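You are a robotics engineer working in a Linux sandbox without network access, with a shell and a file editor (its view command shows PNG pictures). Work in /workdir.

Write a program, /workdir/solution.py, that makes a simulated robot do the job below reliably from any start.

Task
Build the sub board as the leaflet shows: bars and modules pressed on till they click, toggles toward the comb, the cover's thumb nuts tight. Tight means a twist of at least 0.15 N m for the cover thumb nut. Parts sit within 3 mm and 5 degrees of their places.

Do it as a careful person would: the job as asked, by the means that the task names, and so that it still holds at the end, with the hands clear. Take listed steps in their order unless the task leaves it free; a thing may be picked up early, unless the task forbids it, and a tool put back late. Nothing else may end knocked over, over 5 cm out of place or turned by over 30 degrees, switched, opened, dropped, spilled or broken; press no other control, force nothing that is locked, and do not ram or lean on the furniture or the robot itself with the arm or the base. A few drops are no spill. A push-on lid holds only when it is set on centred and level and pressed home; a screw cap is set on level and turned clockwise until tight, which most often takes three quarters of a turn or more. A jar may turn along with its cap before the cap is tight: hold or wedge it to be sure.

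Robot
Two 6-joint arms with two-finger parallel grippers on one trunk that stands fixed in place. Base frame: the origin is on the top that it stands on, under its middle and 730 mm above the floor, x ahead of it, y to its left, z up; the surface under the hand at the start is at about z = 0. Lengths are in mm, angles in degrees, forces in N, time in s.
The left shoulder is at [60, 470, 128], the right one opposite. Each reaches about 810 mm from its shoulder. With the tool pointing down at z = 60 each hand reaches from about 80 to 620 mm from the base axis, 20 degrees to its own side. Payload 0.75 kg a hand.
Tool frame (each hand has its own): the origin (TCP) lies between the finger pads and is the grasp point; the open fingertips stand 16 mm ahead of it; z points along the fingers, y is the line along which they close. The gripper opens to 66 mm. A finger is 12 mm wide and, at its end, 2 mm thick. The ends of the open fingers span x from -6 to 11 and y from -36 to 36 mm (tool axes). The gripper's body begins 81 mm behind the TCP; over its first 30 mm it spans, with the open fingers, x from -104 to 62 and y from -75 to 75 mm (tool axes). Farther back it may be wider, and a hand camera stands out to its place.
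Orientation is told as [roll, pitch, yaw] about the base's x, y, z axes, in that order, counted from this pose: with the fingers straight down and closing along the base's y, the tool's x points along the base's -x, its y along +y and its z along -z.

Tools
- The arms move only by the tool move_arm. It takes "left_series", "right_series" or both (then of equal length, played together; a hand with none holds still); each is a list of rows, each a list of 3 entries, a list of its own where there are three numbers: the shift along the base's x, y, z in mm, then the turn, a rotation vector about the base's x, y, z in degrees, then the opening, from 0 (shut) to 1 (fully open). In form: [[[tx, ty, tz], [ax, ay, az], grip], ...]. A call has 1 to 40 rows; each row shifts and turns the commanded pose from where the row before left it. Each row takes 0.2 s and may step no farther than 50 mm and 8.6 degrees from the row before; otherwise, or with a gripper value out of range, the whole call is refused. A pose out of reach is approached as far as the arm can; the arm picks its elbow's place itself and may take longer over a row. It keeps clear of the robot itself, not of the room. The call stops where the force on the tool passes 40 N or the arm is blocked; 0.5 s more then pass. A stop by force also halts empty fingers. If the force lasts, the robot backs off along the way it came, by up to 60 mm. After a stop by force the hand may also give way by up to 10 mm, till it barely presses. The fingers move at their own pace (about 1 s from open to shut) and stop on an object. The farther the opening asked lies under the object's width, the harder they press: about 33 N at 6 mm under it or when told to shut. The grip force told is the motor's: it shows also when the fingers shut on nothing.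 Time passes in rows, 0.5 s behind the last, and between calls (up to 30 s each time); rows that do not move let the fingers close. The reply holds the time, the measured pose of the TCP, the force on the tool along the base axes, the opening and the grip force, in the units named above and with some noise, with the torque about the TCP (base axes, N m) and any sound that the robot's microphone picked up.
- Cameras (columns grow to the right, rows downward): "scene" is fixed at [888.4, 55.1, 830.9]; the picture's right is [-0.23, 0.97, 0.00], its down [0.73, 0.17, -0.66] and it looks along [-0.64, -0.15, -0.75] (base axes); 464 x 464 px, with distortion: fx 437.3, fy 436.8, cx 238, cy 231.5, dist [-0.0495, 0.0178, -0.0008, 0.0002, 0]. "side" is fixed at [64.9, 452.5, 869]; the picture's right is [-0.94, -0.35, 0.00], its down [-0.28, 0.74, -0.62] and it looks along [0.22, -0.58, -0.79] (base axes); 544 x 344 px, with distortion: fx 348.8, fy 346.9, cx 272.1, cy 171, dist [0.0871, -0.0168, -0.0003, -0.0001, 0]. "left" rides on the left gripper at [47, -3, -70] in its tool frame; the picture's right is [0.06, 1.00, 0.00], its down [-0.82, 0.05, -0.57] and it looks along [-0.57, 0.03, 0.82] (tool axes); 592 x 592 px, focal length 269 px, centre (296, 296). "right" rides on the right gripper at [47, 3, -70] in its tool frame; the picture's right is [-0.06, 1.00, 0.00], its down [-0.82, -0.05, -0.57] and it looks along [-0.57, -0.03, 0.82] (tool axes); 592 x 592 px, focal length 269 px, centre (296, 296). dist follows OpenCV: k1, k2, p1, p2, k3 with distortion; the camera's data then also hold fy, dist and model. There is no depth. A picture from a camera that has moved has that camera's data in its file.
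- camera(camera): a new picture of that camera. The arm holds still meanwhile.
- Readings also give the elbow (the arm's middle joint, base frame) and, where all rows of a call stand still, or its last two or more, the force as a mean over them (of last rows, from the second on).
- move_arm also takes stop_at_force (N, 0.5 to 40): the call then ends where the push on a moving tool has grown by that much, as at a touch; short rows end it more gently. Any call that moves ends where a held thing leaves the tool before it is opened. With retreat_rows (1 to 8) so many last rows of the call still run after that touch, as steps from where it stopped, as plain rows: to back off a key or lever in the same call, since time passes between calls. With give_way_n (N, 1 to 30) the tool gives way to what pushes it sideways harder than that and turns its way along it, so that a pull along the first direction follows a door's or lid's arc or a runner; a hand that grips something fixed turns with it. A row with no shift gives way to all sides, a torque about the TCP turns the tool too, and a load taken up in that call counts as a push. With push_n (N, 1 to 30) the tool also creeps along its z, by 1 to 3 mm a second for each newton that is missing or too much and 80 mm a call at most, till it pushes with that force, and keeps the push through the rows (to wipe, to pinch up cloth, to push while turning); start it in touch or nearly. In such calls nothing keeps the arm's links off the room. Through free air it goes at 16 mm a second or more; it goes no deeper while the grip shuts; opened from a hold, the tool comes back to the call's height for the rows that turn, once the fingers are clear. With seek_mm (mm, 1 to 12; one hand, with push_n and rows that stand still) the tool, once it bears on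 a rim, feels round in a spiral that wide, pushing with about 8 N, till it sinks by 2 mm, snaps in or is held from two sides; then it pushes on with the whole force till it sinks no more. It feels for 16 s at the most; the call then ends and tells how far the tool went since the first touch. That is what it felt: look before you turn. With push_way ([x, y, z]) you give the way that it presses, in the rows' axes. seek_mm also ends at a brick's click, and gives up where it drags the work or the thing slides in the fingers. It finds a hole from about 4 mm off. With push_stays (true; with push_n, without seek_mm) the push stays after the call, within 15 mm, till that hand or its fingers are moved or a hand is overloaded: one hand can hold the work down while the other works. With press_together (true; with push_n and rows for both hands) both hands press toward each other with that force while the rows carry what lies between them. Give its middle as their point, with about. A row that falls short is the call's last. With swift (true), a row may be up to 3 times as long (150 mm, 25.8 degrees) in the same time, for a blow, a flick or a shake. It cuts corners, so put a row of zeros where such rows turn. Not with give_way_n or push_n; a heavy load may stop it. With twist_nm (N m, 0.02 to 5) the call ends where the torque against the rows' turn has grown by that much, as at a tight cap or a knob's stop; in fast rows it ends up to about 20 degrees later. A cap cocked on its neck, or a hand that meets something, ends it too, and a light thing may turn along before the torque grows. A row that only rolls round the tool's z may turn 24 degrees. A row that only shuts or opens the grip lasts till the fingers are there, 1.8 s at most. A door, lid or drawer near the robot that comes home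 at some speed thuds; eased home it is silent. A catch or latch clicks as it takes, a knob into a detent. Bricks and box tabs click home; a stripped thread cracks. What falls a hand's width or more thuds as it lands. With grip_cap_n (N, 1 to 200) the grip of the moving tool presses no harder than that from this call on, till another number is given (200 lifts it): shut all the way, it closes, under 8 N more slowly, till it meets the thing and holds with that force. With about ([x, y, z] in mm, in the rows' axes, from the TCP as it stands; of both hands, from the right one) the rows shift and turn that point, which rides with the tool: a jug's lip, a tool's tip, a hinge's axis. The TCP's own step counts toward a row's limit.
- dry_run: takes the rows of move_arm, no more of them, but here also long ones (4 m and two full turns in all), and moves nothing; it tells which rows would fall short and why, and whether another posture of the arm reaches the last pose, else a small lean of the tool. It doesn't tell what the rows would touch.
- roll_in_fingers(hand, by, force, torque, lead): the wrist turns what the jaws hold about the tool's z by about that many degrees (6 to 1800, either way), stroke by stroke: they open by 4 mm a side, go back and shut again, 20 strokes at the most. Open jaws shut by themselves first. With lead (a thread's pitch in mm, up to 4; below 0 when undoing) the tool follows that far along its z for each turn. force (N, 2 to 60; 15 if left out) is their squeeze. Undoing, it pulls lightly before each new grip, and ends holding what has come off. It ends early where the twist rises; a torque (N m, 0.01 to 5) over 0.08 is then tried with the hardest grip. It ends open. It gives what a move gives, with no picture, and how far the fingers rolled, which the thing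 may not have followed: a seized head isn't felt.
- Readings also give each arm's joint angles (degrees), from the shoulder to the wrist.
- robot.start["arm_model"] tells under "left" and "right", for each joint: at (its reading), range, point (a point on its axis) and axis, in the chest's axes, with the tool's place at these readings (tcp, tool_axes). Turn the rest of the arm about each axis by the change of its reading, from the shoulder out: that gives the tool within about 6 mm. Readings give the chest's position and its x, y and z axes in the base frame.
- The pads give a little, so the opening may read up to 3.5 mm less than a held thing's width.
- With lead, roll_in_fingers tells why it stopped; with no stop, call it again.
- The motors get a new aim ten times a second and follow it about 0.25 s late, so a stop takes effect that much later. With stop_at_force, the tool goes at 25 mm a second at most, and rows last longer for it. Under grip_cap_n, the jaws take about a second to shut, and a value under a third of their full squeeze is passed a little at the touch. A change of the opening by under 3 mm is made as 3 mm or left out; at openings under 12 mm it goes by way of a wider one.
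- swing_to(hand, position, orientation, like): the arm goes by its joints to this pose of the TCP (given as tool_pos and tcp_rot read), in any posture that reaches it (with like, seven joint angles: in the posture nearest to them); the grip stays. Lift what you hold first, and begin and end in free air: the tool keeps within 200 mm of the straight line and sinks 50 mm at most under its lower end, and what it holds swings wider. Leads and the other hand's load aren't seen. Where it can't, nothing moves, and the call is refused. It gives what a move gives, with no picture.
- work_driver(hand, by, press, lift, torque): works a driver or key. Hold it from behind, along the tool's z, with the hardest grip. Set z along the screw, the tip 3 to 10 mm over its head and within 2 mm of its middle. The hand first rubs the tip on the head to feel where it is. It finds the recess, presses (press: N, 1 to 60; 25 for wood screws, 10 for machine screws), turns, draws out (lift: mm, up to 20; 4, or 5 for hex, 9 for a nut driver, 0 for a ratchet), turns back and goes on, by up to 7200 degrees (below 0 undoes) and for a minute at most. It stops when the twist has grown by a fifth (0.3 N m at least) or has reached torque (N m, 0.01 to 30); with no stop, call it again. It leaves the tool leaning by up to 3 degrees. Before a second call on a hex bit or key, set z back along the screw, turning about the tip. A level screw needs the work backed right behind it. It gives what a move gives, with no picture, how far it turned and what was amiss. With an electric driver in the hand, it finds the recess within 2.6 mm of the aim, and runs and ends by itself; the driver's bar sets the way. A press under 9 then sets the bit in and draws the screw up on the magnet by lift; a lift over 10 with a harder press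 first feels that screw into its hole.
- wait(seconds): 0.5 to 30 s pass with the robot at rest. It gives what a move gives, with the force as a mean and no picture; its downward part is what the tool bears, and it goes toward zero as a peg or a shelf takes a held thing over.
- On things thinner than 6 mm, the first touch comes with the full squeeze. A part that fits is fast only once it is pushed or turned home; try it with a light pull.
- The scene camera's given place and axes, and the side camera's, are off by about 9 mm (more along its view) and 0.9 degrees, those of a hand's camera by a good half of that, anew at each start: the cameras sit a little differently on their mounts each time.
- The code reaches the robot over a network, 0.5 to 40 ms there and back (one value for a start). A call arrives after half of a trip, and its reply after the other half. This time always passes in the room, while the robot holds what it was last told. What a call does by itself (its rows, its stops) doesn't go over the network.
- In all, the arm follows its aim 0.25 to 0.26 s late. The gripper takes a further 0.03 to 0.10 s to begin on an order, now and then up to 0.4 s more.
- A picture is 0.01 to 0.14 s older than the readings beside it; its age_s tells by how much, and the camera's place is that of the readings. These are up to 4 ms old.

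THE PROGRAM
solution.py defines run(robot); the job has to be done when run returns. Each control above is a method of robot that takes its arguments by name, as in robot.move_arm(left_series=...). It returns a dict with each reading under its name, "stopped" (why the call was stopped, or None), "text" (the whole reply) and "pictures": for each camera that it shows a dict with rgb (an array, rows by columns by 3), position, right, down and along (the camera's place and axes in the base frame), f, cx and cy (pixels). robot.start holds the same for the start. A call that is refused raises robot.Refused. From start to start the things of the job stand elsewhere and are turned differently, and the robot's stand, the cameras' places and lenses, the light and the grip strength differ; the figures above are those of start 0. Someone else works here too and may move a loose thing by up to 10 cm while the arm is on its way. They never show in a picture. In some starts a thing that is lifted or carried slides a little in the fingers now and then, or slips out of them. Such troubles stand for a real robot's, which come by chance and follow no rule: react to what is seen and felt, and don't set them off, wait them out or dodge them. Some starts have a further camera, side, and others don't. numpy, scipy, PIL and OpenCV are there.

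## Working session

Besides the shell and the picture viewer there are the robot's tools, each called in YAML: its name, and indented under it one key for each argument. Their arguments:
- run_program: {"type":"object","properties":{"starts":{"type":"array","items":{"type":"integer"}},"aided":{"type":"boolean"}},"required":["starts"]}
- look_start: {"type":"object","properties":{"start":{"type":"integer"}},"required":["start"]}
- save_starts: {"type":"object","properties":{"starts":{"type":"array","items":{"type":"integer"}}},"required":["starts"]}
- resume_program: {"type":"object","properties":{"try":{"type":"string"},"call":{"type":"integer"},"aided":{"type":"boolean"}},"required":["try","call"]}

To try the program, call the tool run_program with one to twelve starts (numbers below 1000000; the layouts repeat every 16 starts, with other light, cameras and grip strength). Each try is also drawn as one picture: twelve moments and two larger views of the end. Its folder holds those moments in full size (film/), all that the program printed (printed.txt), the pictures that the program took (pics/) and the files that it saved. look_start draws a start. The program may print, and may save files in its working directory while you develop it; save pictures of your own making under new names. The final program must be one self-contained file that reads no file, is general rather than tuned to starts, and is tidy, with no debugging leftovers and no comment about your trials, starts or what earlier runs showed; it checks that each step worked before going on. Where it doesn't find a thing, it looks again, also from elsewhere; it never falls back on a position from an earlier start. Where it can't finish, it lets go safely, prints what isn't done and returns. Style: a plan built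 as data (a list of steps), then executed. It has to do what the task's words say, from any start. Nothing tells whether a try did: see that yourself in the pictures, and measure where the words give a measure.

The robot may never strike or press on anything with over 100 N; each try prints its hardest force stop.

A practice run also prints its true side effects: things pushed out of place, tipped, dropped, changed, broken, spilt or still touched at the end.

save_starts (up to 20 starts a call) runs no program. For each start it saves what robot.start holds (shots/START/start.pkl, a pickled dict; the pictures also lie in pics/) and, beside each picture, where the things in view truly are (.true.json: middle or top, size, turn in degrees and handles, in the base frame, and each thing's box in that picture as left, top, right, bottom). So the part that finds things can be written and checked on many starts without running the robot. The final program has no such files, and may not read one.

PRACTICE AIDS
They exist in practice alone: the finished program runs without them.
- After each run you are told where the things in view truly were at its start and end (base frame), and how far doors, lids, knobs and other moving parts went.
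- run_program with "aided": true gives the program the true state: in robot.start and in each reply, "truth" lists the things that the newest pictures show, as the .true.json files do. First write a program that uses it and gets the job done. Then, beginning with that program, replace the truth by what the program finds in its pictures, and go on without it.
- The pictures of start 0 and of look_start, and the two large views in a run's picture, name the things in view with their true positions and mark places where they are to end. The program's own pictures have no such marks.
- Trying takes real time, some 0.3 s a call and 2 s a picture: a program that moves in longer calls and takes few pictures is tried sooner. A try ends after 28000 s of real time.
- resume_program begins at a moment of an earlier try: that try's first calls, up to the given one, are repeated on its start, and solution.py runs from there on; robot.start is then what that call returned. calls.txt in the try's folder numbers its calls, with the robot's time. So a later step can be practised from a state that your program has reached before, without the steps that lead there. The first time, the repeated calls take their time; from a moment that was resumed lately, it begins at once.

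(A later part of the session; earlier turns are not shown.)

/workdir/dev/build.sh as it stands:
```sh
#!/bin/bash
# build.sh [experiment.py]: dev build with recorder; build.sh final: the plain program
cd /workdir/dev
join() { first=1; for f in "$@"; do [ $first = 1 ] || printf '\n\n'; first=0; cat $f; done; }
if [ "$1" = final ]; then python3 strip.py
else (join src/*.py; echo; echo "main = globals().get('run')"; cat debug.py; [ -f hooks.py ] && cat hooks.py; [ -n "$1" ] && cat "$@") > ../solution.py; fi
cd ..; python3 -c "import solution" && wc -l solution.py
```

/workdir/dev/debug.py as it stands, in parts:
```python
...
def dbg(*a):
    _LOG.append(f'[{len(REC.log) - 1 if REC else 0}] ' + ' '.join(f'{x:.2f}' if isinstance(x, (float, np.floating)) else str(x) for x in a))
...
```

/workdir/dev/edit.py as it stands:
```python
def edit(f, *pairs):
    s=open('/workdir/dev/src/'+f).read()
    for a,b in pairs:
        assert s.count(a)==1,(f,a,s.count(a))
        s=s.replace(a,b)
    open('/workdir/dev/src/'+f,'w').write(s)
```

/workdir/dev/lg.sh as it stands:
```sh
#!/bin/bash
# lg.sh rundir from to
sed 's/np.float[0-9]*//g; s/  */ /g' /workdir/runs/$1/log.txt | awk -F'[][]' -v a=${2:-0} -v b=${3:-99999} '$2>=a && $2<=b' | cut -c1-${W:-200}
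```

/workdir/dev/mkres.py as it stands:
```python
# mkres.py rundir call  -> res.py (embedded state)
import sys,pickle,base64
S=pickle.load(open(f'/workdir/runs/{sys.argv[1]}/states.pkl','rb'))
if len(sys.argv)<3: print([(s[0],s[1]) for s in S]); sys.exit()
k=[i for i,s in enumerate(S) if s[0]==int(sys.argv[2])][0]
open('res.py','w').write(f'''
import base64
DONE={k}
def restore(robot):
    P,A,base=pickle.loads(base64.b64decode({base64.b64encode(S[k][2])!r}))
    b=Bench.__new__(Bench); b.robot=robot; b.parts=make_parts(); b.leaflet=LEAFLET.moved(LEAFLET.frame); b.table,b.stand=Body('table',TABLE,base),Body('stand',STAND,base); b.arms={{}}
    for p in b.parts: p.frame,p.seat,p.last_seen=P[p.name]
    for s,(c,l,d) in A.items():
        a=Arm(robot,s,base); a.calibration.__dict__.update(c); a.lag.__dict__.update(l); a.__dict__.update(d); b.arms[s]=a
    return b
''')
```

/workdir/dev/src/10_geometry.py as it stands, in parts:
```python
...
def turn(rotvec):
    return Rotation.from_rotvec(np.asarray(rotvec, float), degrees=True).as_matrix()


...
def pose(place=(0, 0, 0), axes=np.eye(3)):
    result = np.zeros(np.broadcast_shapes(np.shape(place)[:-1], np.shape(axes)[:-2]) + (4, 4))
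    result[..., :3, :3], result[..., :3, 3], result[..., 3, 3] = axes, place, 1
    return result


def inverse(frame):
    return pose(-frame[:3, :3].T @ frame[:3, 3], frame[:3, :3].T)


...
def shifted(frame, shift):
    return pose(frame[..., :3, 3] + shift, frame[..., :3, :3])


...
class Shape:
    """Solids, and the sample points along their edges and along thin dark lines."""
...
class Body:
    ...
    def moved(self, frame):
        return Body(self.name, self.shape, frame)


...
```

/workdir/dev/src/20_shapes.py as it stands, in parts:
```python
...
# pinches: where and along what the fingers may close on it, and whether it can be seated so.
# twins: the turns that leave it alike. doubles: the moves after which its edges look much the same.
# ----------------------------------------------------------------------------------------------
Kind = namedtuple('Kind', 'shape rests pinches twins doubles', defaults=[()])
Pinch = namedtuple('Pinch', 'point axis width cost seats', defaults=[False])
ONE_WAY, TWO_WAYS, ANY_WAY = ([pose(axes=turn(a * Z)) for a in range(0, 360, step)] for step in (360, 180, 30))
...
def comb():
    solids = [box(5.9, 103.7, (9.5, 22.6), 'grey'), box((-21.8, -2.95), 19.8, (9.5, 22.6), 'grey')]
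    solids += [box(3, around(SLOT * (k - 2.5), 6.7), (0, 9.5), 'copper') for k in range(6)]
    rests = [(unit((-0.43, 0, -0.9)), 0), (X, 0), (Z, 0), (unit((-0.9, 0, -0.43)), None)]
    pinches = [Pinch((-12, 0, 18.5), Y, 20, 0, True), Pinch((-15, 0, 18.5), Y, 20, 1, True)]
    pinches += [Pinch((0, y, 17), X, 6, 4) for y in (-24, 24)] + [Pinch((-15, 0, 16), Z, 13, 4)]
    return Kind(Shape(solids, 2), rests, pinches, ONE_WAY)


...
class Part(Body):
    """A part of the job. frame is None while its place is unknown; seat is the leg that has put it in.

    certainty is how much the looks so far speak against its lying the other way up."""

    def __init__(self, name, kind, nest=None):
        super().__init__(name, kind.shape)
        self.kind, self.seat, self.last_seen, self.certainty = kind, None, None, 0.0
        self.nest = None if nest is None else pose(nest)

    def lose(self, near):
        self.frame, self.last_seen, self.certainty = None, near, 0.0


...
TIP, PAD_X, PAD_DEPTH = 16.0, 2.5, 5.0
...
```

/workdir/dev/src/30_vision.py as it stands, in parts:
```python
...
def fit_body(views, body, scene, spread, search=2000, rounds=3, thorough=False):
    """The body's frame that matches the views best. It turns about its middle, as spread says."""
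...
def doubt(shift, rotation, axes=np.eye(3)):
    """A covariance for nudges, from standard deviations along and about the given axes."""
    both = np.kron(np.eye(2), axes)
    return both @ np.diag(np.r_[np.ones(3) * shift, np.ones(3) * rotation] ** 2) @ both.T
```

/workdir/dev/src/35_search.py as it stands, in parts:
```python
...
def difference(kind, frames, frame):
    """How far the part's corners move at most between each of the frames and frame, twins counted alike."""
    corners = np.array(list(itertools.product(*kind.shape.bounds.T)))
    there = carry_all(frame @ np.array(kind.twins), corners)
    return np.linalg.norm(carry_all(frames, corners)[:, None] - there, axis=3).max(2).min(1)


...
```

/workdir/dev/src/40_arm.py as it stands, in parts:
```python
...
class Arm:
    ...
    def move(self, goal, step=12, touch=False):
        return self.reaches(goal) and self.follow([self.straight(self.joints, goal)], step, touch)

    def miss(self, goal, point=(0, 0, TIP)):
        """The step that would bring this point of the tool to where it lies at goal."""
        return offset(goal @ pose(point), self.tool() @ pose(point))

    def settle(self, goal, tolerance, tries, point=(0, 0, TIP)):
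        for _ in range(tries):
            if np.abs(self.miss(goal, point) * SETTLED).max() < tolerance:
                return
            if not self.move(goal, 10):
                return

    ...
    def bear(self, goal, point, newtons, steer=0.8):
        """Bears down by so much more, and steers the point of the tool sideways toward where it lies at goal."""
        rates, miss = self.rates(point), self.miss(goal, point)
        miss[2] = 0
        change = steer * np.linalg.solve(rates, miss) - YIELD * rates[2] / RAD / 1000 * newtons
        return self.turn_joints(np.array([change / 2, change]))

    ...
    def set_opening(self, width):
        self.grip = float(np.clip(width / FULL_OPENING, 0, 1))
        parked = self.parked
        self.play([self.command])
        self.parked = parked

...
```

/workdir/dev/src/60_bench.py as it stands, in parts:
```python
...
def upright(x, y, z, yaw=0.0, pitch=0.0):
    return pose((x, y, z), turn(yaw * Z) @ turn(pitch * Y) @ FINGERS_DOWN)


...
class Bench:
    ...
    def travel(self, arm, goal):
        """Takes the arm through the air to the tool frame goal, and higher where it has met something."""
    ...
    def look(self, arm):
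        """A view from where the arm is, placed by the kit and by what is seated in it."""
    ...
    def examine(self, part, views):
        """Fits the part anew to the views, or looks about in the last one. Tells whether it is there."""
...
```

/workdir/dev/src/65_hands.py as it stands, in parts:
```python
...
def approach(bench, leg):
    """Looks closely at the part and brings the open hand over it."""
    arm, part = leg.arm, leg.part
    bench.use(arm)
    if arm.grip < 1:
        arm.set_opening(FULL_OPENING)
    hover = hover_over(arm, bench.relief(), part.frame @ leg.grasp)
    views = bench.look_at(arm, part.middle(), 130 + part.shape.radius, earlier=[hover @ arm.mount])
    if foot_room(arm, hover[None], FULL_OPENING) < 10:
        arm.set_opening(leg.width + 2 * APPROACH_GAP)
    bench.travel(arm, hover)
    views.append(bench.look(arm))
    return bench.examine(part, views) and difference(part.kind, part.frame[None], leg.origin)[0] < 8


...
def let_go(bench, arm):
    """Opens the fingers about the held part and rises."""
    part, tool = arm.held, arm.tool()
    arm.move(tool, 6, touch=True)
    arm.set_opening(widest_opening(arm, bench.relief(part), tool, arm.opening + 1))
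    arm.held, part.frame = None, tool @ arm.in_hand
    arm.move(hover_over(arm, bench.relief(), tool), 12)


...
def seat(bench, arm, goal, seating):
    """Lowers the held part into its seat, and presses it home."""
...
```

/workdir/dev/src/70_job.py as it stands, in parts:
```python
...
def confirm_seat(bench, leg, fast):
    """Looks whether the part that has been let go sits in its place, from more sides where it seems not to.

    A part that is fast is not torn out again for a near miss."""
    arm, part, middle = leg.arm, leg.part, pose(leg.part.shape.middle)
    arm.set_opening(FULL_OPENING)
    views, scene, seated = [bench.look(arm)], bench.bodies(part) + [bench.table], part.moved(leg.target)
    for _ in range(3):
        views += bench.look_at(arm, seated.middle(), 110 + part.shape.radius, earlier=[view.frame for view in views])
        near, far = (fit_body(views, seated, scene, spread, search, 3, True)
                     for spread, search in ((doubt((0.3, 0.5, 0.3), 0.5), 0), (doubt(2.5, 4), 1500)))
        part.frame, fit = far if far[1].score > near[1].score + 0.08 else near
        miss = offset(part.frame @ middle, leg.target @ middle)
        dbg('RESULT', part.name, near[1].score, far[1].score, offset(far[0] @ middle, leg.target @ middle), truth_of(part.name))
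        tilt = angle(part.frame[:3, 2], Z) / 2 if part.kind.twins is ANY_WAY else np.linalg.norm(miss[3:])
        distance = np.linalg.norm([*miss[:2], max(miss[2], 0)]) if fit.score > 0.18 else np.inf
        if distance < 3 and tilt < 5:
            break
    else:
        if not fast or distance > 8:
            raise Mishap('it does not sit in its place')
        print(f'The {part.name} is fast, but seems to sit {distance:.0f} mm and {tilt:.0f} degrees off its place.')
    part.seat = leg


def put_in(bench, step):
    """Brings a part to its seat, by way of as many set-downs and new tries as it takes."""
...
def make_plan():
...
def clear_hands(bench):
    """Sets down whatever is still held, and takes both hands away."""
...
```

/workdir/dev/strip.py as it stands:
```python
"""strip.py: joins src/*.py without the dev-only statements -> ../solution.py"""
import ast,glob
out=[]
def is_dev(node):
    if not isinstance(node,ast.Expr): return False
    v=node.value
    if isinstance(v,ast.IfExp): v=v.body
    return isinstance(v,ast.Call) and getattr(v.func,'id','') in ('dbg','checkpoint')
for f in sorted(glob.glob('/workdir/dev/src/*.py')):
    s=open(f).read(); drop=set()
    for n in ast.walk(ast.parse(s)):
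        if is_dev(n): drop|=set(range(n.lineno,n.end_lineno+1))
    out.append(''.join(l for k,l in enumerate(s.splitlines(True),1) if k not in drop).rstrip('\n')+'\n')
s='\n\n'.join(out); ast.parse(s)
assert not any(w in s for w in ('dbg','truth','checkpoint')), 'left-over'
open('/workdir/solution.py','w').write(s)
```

```bash
cd /workdir/dev; python3 - <<'E'
from edit import edit
edit('20_shapes.py',
('''# twins: the turns that leave it alike. doubles: the moves after which its edges look much the same.
''','''# twins: the turns that leave it alike. doubles: the moves after which its edges look much the same.
# slumps: the moves by which it may tip over in its seat.
'''),
("Kind = namedtuple('Kind', 'shape rests pinches twins doubles', defaults=[()])","Kind = namedtuple('Kind', 'shape rests pinches twins doubles slumps', defaults=[(), ()])"),
("    return Kind(Shape(solids, 2), rests, pinches, ONE_WAY)","    return Kind(Shape(solids, 2), rests, pinches, ONE_WAY, slumps=[pose((1.9, 0, 2.4), turn(-25 * Y))])"),
('''    certainty is how much the looks so far speak against its lying the other way up."""''','''    certainty is how much the looks so far speak against its lying the other way up.
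    slumped tells that it has just been seen tipped over in its seat."""'''),
("        self.kind, self.seat, self.last_seen, self.certainty = kind, None, None, 0.0\n","        self.kind, self.seat, self.last_seen, self.certainty, self.slumped = kind, None, None, 0.0, False\n"),
("        self.frame, self.last_seen, self.certainty = None, near, 0.0\n","        self.frame, self.last_seen, self.certainty, self.slumped = None, near, 0.0, False\n"))
edit('65_hands.py',
('''    return bench.examine(part, views) and difference(''','''    if part.slumped:
        part.slumped = False
        return True
    return bench.examine(part, views) and difference('''),
('''    """Opens the fingers about the held part and rises."""
    part, tool = arm.held, arm.tool()
    arm.move(tool, 6, touch=True)
''','''    """Takes the hand's weight off the held part, so that it is not dragged down, opens the fingers and rises."""
    part, tool = arm.held, arm.tool()
    arm.move(tool, 6, touch=True)
    for _ in range(4):
        if arm.force[2] < 2 or arm.miss(tool)[2] < -0.4 or not arm.bear(tool, (0, 0, TIP), -0.6 * arm.force[2]):
            break
        dbg('  ease', arm.miss(tool), arm.force)
'''))
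edit('70_job.py',
('''        part.frame, fit = far if far[1].score > near[1].score + 0.08 else near
''','''        slumps = [fit_body(views, part.moved(leg.target @ slump), scene, doubt(1, 1), 300, 3, True)
                  for slump in part.kind.slumps]
        slumps = [slump for slump in slumps if slump[1].score > max(near[1].score, far[1].score)]
        part.frame, fit = slumps[0] if slumps else far if far[1].score > near[1].score + 0.08 else near
        part.slumped = bool(slumps)
'''))
E
grep -n "def approach" -A20 src/65_hands.py; python3 mkres.py 026_start3007 634; cat > x10.py <<'E'
def main(robot):
    b=restore(robot); step=[s for s in make_plan() if 'comb' in s.name][0]; a=b.arms['right']; C=[p for p in b.parts if 'comb' in p.name][0]
    _let_go=let_go; count=[0]
    def poke(point,newtons,most):
        t=upright(*point,90)@inverse(pose((PAD_X,0,TIP))); back=a.tool()
        a.set_opening(0); b.travel(a,shifted(t,25*Z)); a.settle(shifted(t,4*Z),0.8,4); a.clicked=False
        a.move(shifted(t,-1*Z),3,touch=True)
        for _ in range(16):
            dbg('poke',a.miss(t),a.force,a.clicked)
            if a.force[2]>newtons or a.miss(t)[2]>most: break
            a.bear(t,(0,0,TIP),2.5)
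        a.move(shifted(a.tool(),30*Z),8); a.set_opening(66); b.travel(a,back)
    def tipping(bench,arm):
        part=arm.held; _let_go(bench,arm)
        if part is C and np.linalg.norm(C.frame[:3,3]-step.goal[:3,3])<10:
            count[0]+=1
            if count[0]<=2: poke((234,-111,83.3),10,6)
    globals()['let_go']=tipping
    put_in(b,step); dbg('DONE',count); b.look(a)
    poke((253.5,-111+30,83.3),30,5); poke((253.5,-111,83.3),30,5); confirm_seat(b,C.seat,False)
    clear_hands(b)
E
./build.sh res.py x10.py; grep -n "^def build\|\"\$@\"" build.sh
```

```text
27:def approach(bench, leg):
28-    """Looks closely at the part and brings the open hand over it."""
29-    arm, part = leg.arm, leg.part
30-    bench.use(arm)
31-    if arm.grip < 1:
32-        arm.set_opening(FULL_OPENING)
33-    hover = hover_over(arm, bench.relief(), part.frame @ leg.grasp)
34-    views = bench.look_at(arm, part.middle(), 130 + part.shape.radius, earlier=[hover @ arm.mount])
35-    if foot_room(arm, hover[None], FULL_OPENING) < 10:
36-        arm.set_opening(leg.width + 2 * APPROACH_GAP)
37-    bench.travel(arm, hover)
38-    views.append(bench.look(arm))
39-    if part.slumped:
40-        part.slumped = False
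41-        return True
42-    return bench.examine(part, views) and difference(part.kind, part.frame[None], leg.origin)[0] < 8
43-
44-
45-def pick(bench, leg):
46-    """Grips the part and lifts it."""
47-    arm, part = leg.arm, leg.part
2483 solution.py
4:join() { first=1; for f in "$@"; do [ $first = 1 ] || printf '\n\n'; first=0; cat $f; done; }
6:else (join src/*.py; echo; echo "main = globals().get('run')"; cat debug.py; [ -f hooks.py ] && cat hooks.py; [ -n "$1" ] && cat "$@") > ../solution.py; fi
```

resume_program:
  try: "026_start3007"
  call: 634
  aided: true

```text
start 3007: the program ran to its end; ended at 1243 s after 167 calls; force stops 0; side effects: none; picture: runs/029_start3007/film.png
truly, at the start (base frame, mm): comb busbar middle [426.0, -113.0, 30.0], turned -90.0 degrees; cable entry middle [155.0, -316.0, 12.0], turned 91.0 degrees; cable entry middle [158.0, -180.0, 12.0], turned -96.0 degrees; cable entry middle [187.0, -385.0, 27.0], turned -56.0 degrees; sub board cover middle [408.0, -373.0, 43.0], turned -90.0 degrees; main switch middle [476.0, 184.0, 33.0], turned 15.0 degrees; earth leakage breaker middle [408.0, 112.0, 55.0], turned -90.0 degrees; twenty five amp breaker middle [263.0, 152.0, 55.0], turned -90.0 degrees; twenty amp breaker middle [263.0, 277.0, 55.0], turned -90.0 degrees; twenty amp breaker middle [263.0, 87.0, 55.0], turned -90.0 degrees; ten amp breaker middle [408.0, 272.0, 55.0], turned -90.0 degrees; six amp breaker middle [263.0, 215.0, 55.0], turned -90.0 degrees; blank module middle [448.0, 37.0, 51.0], turned -90.0 degrees; earth bar middle [483.0, -156.0, 28.0], turned -90.0 degrees; neutral bar middle [438.0, -11.0, 22.0], turned 176.0 degrees; cover thumb nut middle [203.0, -530.0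, 12.0], turned -6.0 degrees
truly, at the end (base frame, mm): comb busbar middle [243.0, -112.0, 73.0], turned -90.0 degrees; cable entry middle [377.0, -37.0, 35.0], turned 90.0 degrees; cable entry middle [377.0, -93.0, 38.0], turned -90.0 degrees; cable entry middle [377.0, -147.0, 35.0], turned -91.0 degrees; sub board cover middle [408.0, -373.0, 43.0], turned -90.0 degrees; main switch middle [288.0, -21.0, 61.0], turned -90.0 degrees; earth leakage breaker middle [288.0, -57.0, 61.0], turned -90.0 degrees; twenty five amp breaker middle [288.0, -84.0, 61.0], turned -90.0 degrees; twenty amp breaker middle [288.0, -102.0, 61.0], turned -90.0 degrees; twenty amp breaker middle [288.0, -120.0, 61.0], turned -90.0 degrees; ten amp breaker middle [288.0, -138.0, 61.0], turned -90.0 degrees; six amp breaker middle [288.0, -156.0, 61.0], turned -90.0 degrees; blank module middle [288.0, -174.0, 57.0], turned -90.0 degrees; earth bar middle [348.0, -50.0, 32.0], turned -90.0 degrees; neutral bar middle [348.0, -136.0, 32.0], turned -90.0 degrees; cover thumb nut middle [203.0, -530.0, 12.0], turned -6.0 degrees
Another try for the comb busbar: it does not sit in its place.
Another try for the comb busbar: it does not sit in its place.
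```

```bash
cd /workdir/dev; W=190 ./lg.sh 029_start3007
```

```text
[0] LEG comb busbar right [-12. 0. 18.5] True [ 435.75 -113.05 18.03] [ 253.5 -111. 60.7] 0.57
[4] examine comb busbar [((0.81), (0.76))] 0.81 139.02 [-0.05 -0.3 -2.79 -0.22 0.28 -0.05]
[7] descent [ 0.26 -0.39 0.13 0.05 0.16 -0.02] [1.4 0.6 3.8]
[8] grip 18.70 20 [0.66 0.11 1.52 0.06 0.16 0. ]
[10] in hand comb busbar 0.70 0.76 [-0.48 -0.02 -0.43 -0.04 -0.1 0.11] [-0.67 -0.01 -0.73 -0.05 -1.49 0.15] 
[12] in hand comb busbar 0.46 0.57 [-0.55 -0.25 -0.18 -0.03 -0.05 -0.14] [-0.87 -0.24 -0.55 -0.43 -1.99 -0.22] TAKEN
[14] in hand comb busbar 0.46 0.42 [-0.23 -0.02 0.2 -0.06 -0.03 0.07] [ 1.17 0.17 -0.53 -0.13 3.62 -0.75] 
[14] in hand comb busbar 0.46 0.60 [-0.23 -0.02 0.2 -0.06 -0.03 0.07] [-1.46 -0.08 0.98 0.26 0.45 1.22] TAKEN
[16] lined up 2 [-0.33 -0.17 -2.37 -0.12 -0.16 0.22]
[17] sunk [-0.65 -1.68 -7.51 -0.74 0.27 -0.14] [-1.6 -4. 11.3] False
[18] steered [-0.58 -1.58 -7.5 -0.63 0.37 -0.04] [ 0.4 -0.9 6.8]
[19] wiggled [-0.9 1.26 -2.51 0.52 -0.01 0.47] [3.2 4.1 0.7]
[20] bear [ 0.58 0.09 -1.64 0.29 -0.09 0.08] [1.8 3. 3.6] False
[21] bear [0.72 0.28 0.18 0.19 0.01 0.12] [1.7 2.6 6.6] False
[22] bear [ 0.73 0.23 0.35 0.08 -0.09 0.02] [1.7 1.8 8.1] False
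[23] bear [ 0.73 0.23 0.45 0.08 -0.09 0.02] [-1. 1.2 10.8] False
[24] bear [ 0.83 0.23 0.55 0.08 -0.08 0.02] [ 0.8 -1.4 13.6] False
[25] in hand comb busbar 0.44 0.48 [-0.01 0.01 0.17 0.02 0.02 0.02] [ 0.09 -0.02 1.51 -0.15 1.44 0.22] 
[25] in hand comb busbar 0.44 0.48 [-0.01 0.01 0.17 0.02 0.02 0.02] [ 0.29 -0.02 1.5 0.08 1.82 0.14] 
[25] by vision [ 1.25 -1.31 -0.75 -0.13 0.14 -0.03] [(243, -112, 73, -89, 1)]
[27] ease [-0.23 -0.18 0.12 -0.01 0.1 -0.09] [1.8 3.1 4.9]
[28] ease [-0.1 -0.3 0. -0. -0. -0. ] [ 2.1 2.7 -0.4]
[35] poke [ 0.59 -0. 0.98 0.1 -0.26 -0.05] [-0.2 -0.5 4.3] False
[36] poke [ 2.28 -0.28 2.38 0.11 -0.25 -0.13] [-0.4 1.4 4.7] False
[37] poke [ 3.28 -0.33 3.58 0.23 -0.25 -0.13] [-1.9 1.7 5.9] False
[38] poke [ 4.15 -0.26 4.68 0.13 -0.24 -0.2 ] [-3.8 0.3 7.7] False
[39] poke [ 6.34 -0.62 8.24 0.64 -0.53 -0.5 ] [-6.5 -3.6 6.8] False
[46] RESULT comb busbar 0.19 0.31 [-0.86 -0.26 -5.99 -1.57 1.06 -0.48] [(242, -111, 70, -90, 31)]
[48] RESULT comb busbar 0.16 0.28 [-0.74 -0.35 -5.75 -1.72 -0.5 -0.63] [(242, -111, 70, -90, 31)]
[50] RESULT comb busbar 0.18 0.30 [-4.1 0.83 1.18 0.48 0.29 0.08] [(242, -111, 70, -90, 31)]
[50] MISHAP comb busbar it does not sit in its place
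[50] LEG comb busbar right [-15. 0. 18.5] True [ 254.67 -111.38 63.53] [ 253.5 -111. 60.7] 27.11
[57] descent [-0.44 -1.66 -0.77 0.01 0.11 -0.06] [0. 1.6 3.2]
[59] grip 18.70 20 [-0.23 -0.33 1.4 0.09 0.03 -0.09]
[61] in hand comb busbar 0.43 0.24 [-0.36 0.07 -0.06 -0.01 0.01 0.02] [ 3.35 0.05 -0.05 -0.15 -3.45 -0.09] 
[61] in hand comb busbar 0.43 0.53 [-0.36 0.07 -0.06 -0.01 0.01 0.02] [ -3.84 0. -2.36 -0. -14.34 0.28] 
[63] in hand comb busbar 0.70 0.73 [-0.39 -0.15 -0.1 0.01 0.03 -0.04] [-0.52 -0.19 0.13 0.08 0.09 -0.27] 
[65] in hand comb busbar 0.53 0.62 [-0.41 -0.04 -0.49 0.01 -0.04 -0.02] [-1.23 -0.09 1.04 -0.1 -0.46 0.06] TAKEN
[66] lined up 1 [ 0.3 0.4 -0.79 0.23 -0.25 -0.11]
[67] sunk [ 0.31 -0.18 -4.2 0.05 -0.22 -0.09] [1.3 2.2 3.1] False
[68] lowered [-0.04 -0.85 -0.52 -0.14 -0.1 -0.04] [0.9 1.2 2.2]
[69] bear [ 1.07 0.07 1.31 -0.04 0.11 -0.11] [ 0.9 3.5 11.2] False
[70] bear [ 1.14 -0.01 1.33 -0.03 0.21 -0.01] [-2.4 -3.5 9.8] False
[71] bear [ 1.17 0.07 1.41 -0.04 0.11 -0.21] [-0.3 2. 16.2] False
[72] in hand comb busbar 0.26 0.29 [-0.05 0.08 -0.06 0.01 -0.01 -0. ] [ 2.75 -0.1 2.4 -0.07 0.35 -0.75] 
[72] in hand comb busbar 0.26 0.37 [-0.05 0.08 -0.06 0.01 -0.01 -0. ] [ -8.38 -0.08 -10.43 -0. 4.45 0.26] 
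[72] by vision [-0.01 0.17 -1.25 0.02 -0.14 0.26] [(243, -111, 73, -90, 4)]
[74] ease [-0.1 -0.1 -0. -0. -0. -0. ] [-0.4 -0.2 1.8]
[81] poke [ 1.08 -0.33 1.4 0.2 -0.04 -0.45] [ 0.4 -1. 4.1] False
[82] poke [ 2.57 -0.57 3.27 0.1 -0.13 -0.62] [-1.2 1.3 4.7] False
[83] poke [ 3.82 -0.46 4.83 0.23 -0.34 -0.31] [-2.4 -0.6 2.6] False
[84] poke [ 3.92 -0.46 5.13 0.23 -0.34 -0.31] [-3.7 3.2 6.9] False
[85] poke [ 5.15 -0.32 6.88 0.14 -0.53 -0.18] [-5.7 0.4 7.8] False
[92] RESULT comb busbar 0.20 0.36 [-3.57 1.36 0.69 -0.5 0.34 -0.29] [(242, -110, 70, -90, 30)]
[94] RESULT comb busbar 0.17 0.27 [-0.26 0.57 -4.96 -1.55 -1.16 -0.6 ] [(242, -110, 70, -90, 30)]
[96] RESULT comb busbar 0.18 0.31 [-3.84 1.75 1.43 0.52 0.45 0.17] [(242, -110, 70, -90, 30)]
[96] MISHAP comb busbar it does not sit in its place
[96] LEG comb busbar right [-15. 0. 18.5] True [ 254.73 -110.54 63.11] [ 253.5 -111. 60.7] 26.99
[103] descent [ 0.46 -0.68 -0.09 -0.02 -0.16 -0.26] [0.1 0.9 3.1]
[104] grip 18.70 20 [-0.03 -0.61 0.12 -0.02 0.04 -0.15]
[106] in hand comb busbar 0.32 0.49 [-0.7 -0.01 -0.39 0.01 0.01 -0.02] [-2.25 0.01 0.09 -0.02 -2.92 0.04] TAKEN
[106] in hand comb busbar 0.49 0.45 [-2.25 0.01 0.09 -0.02 -2.92 0.04] [ -4.17 -0. -2.25 -0.26 -13.08 0.11] 
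[108] in hand comb busbar 0.50 0.59 [ 0.04 -0.06 0.01 -0. -0.01 -0. ] [ 1.19 -0.19 -0.49 0.18 2.84 -0.35] 
[110] in hand comb busbar 0.58 0.64 [ 0. -0.01 0.17 -0.01 0. 0.01] [ 0.48 -0.08 0.85 -0.13 2.7 0.12] 
[112] lined up 2 [ 0.36 0.18 -0.46 0.12 -0.09 -0.1 ]
[113] sunk [-0.33 -0.92 -3.47 0.04 -0.05 0.02] [-0.4 1.3 3.8] False
[114] bear [ 1.27 0.5 -0.17 0.25 -0.13 -0.05] [ 1. -0.1 2. ] False
[115] bear [ 1.4 0.71 0.71 0.35 -0.23 -0.05] [0.4 3.1 7.5] False
[116] bear [ 1.25 0.5 1.23 0.24 -0.13 -0.13] [ 1.5 2.3 13.3] False
[117] in hand comb busbar 0.34 0.37 [-0.03 -0.03 -0.01 0. -0.01 -0.01] [ 1.43 0.01 7.74 -0.09 9.25 0.12] 
[117] in hand comb busbar 0.34 0.26 [-0.03 -0.03 -0.01 0. -0.01 -0.01] [ 7.1 0.04 -3.34 -0.98 12.43 -0.4 ] 
[117] by vision [-0.2 -0.61 -1.15 -0.26 0.11 0.13] [(243, -111, 73, -90, 0)]
[119] ease [ 0.01 -0.15 -0.03 -0.09 -0.1 0.2 ] [-1. -4. 1.3]
[125] RESULT comb busbar 0.25 0.37 [-0.51 -0.46 -1.4 -1.18 2.55 -1.59] [(243, -111, 73, -90, 1)]
[125] DONE [3]
[130] poke [-0.41 -0.01 -0.38 0.05 0.02 0.03] [ 1.2 2.3 12. ] False
[131] poke [-0.34 -0.07 -0.39 -0.16 0.03 0.05] [ 1.2 0.2 10.8] False
[132] poke [-0.38 -0.09 -0.48 -0.25 0.13 0.05] [-0.2 -3.2 10.7] False
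[133] poke [-0.34 -0.07 -0.39 -0.16 0.03 0.05] [-1.4 -3.8 14.2] False
[134] poke [-0.36 -0.12 -0.36 -0.05 0.13 0.04] [-1. -2.5 14.6] False
[135] poke [-0.34 -0.08 -0.36 0.06 0.12 0.13] [ 2.7 4.4 21.5] False
[136] poke [-0.24 -0.08 -0.35 0.06 0.12 0.13] [ 0.2 -0.3 21.7] False
[137] poke [-0.22 -0. -0.38 0.05 0.03 0.03] [-0.4 -3.5 20.8] False
[138] poke [-0.22 -0.01 -0.38 0.04 0.03 -0.07] [ 2. 4. 29.2] False
[139] poke [-0.23 -0.04 -0.38 -0.06 0.03 -0.06] [ 0.2 -0.1 28.1] False
[140] poke [-0.12 -0. -0.38 0.04 0.03 -0.07] [ 0.4 -1.2 28.9] False
[141] poke [-0.1 0.04 -0.3 -0.06 -0.07 -0.06] [ 0.9 1.5 34. ] False
[149] poke [ 1.29 0.35 -0.27 0.03 -0.25 -0.2 ] [-0.8 -1.8 7.8] False
[150] poke [ 1.07 0.12 -0.27 -0.07 -0.25 -0.2 ] [ 0.7 1. 14. ] False
[151] poke [ 0.96 -0.2 -0.39 -0.05 0.14 0.01] [-0.2 0.8 14.7] False
[152] poke [ 0.96 -0.29 -0.39 -0.04 0.14 0.11] [-3.3 -2.9 14.1] False
[153] poke [ 0.85 -0.33 -0.39 -0.14 0.14 0.11] [-2.8 -3.6 19.1] False
[154] poke [ 0.89 -0.41 -0.41 -0.04 0.04 0.1 ] [-4.3 -6.4 18.2] False
[155] poke [ 0.89 -0.41 -0.41 -0.05 0.04 0. ] [-3.4 -3. 23. ] False
[156] poke [ 0.84 -0.36 -0.35 -0.06 -0.16 0. ] [-2.5 -2.9 24.9] False
[157] poke [ 0.84 -0.45 -0.35 -0.06 -0.16 0. ] [-4.2 -5.5 24. ] False
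[158] poke [ 0.84 -0.45 -0.35 -0.06 -0.16 0. ] [-4.8 -3.3 28.5] False
[159] poke [ 0.84 -0.45 -0.35 -0.06 -0.16 0. ] [-3.9 -3.1 32.5] False
[166] RESULT comb busbar 0.26 0.34 [-1.12 -0.36 2.22 -0.47 1.89 -0.01] [(243, -112, 73, -90, 0)]
[167] cpu 23.53
```

```bash
cd /workdir/dev; cat build.sh; ls src; grep -n "slump" -n src/*.py; wc -l src/*.py
```

```text
#!/bin/bash
# build.sh [experiment.py]: dev build with recorder; build.sh final: the plain program
cd /workdir/dev
join() { first=1; for f in "$@"; do [ $first = 1 ] || printf '\n\n'; first=0; cat $f; done; }
if [ "$1" = final ]; then python3 strip.py
else (join src/*.py; echo; echo "main = globals().get('run')"; cat debug.py; [ -f hooks.py ] && cat hooks.py; [ -n "$1" ] && cat "$@") > ../solution.py; fi
cd ..; python3 -c "import solution" && wc -l solution.py
10_geometry.py
20_shapes.py
30_vision.py
35_search.py
40_arm.py
50_plan.py
60_bench.py
65_hands.py
70_job.py
src/20_shapes.py:70:# slumps: the moves by which it may tip over in its seat.
src/20_shapes.py:72:Kind = namedtuple('Kind', 'shape rests pinches twins doubles slumps', defaults=[(), ()])
src/20_shapes.py:121:    return Kind(Shape(solids, 2), rests, pinches, ONE_WAY, slumps=[pose((1.9, 0, 2.4), turn(-25 * Y))])
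src/20_shapes.py:147:    slumped tells that it has just been seen tipped over in its seat."""
src/20_shapes.py:151:        self.kind, self.seat, self.last_seen, self.certainty, self.slumped = kind, None, None, 0.0, False
src/20_shapes.py:155:        self.frame, self.last_seen, self.certainty, self.slumped = None, near, 0.0, False
src/65_hands.py:39:    if part.slumped:
src/65_hands.py:40:        part.slumped = False
src/70_job.py:70:        slumps = [fit_body(views, part.moved(leg.target @ slump), scene, doubt(1, 1), 300, 3, True)
src/70_job.py:71:                  for slump in part.kind.slumps]
src/70_job.py:72:        slumps = [slump for slump in slumps if slump[1].score > max(near[1].score, far[1].score)]
src/70_job.py:73:        part.frame, fit = slumps[0] if slumps else far if far[1].score > near[1].score + 0.08 else near
src/70_job.py:74:        part.slumped = bool(slumps)
   259 src/10_geometry.py
   189 src/20_shapes.py
   280 src/30_vision.py
   306 src/35_search.py
   364 src/40_arm.py
   282 src/50_plan.py
   228 src/60_bench.py
   289 src/65_hands.py
   182 src/70_job.py
  2379 total
```

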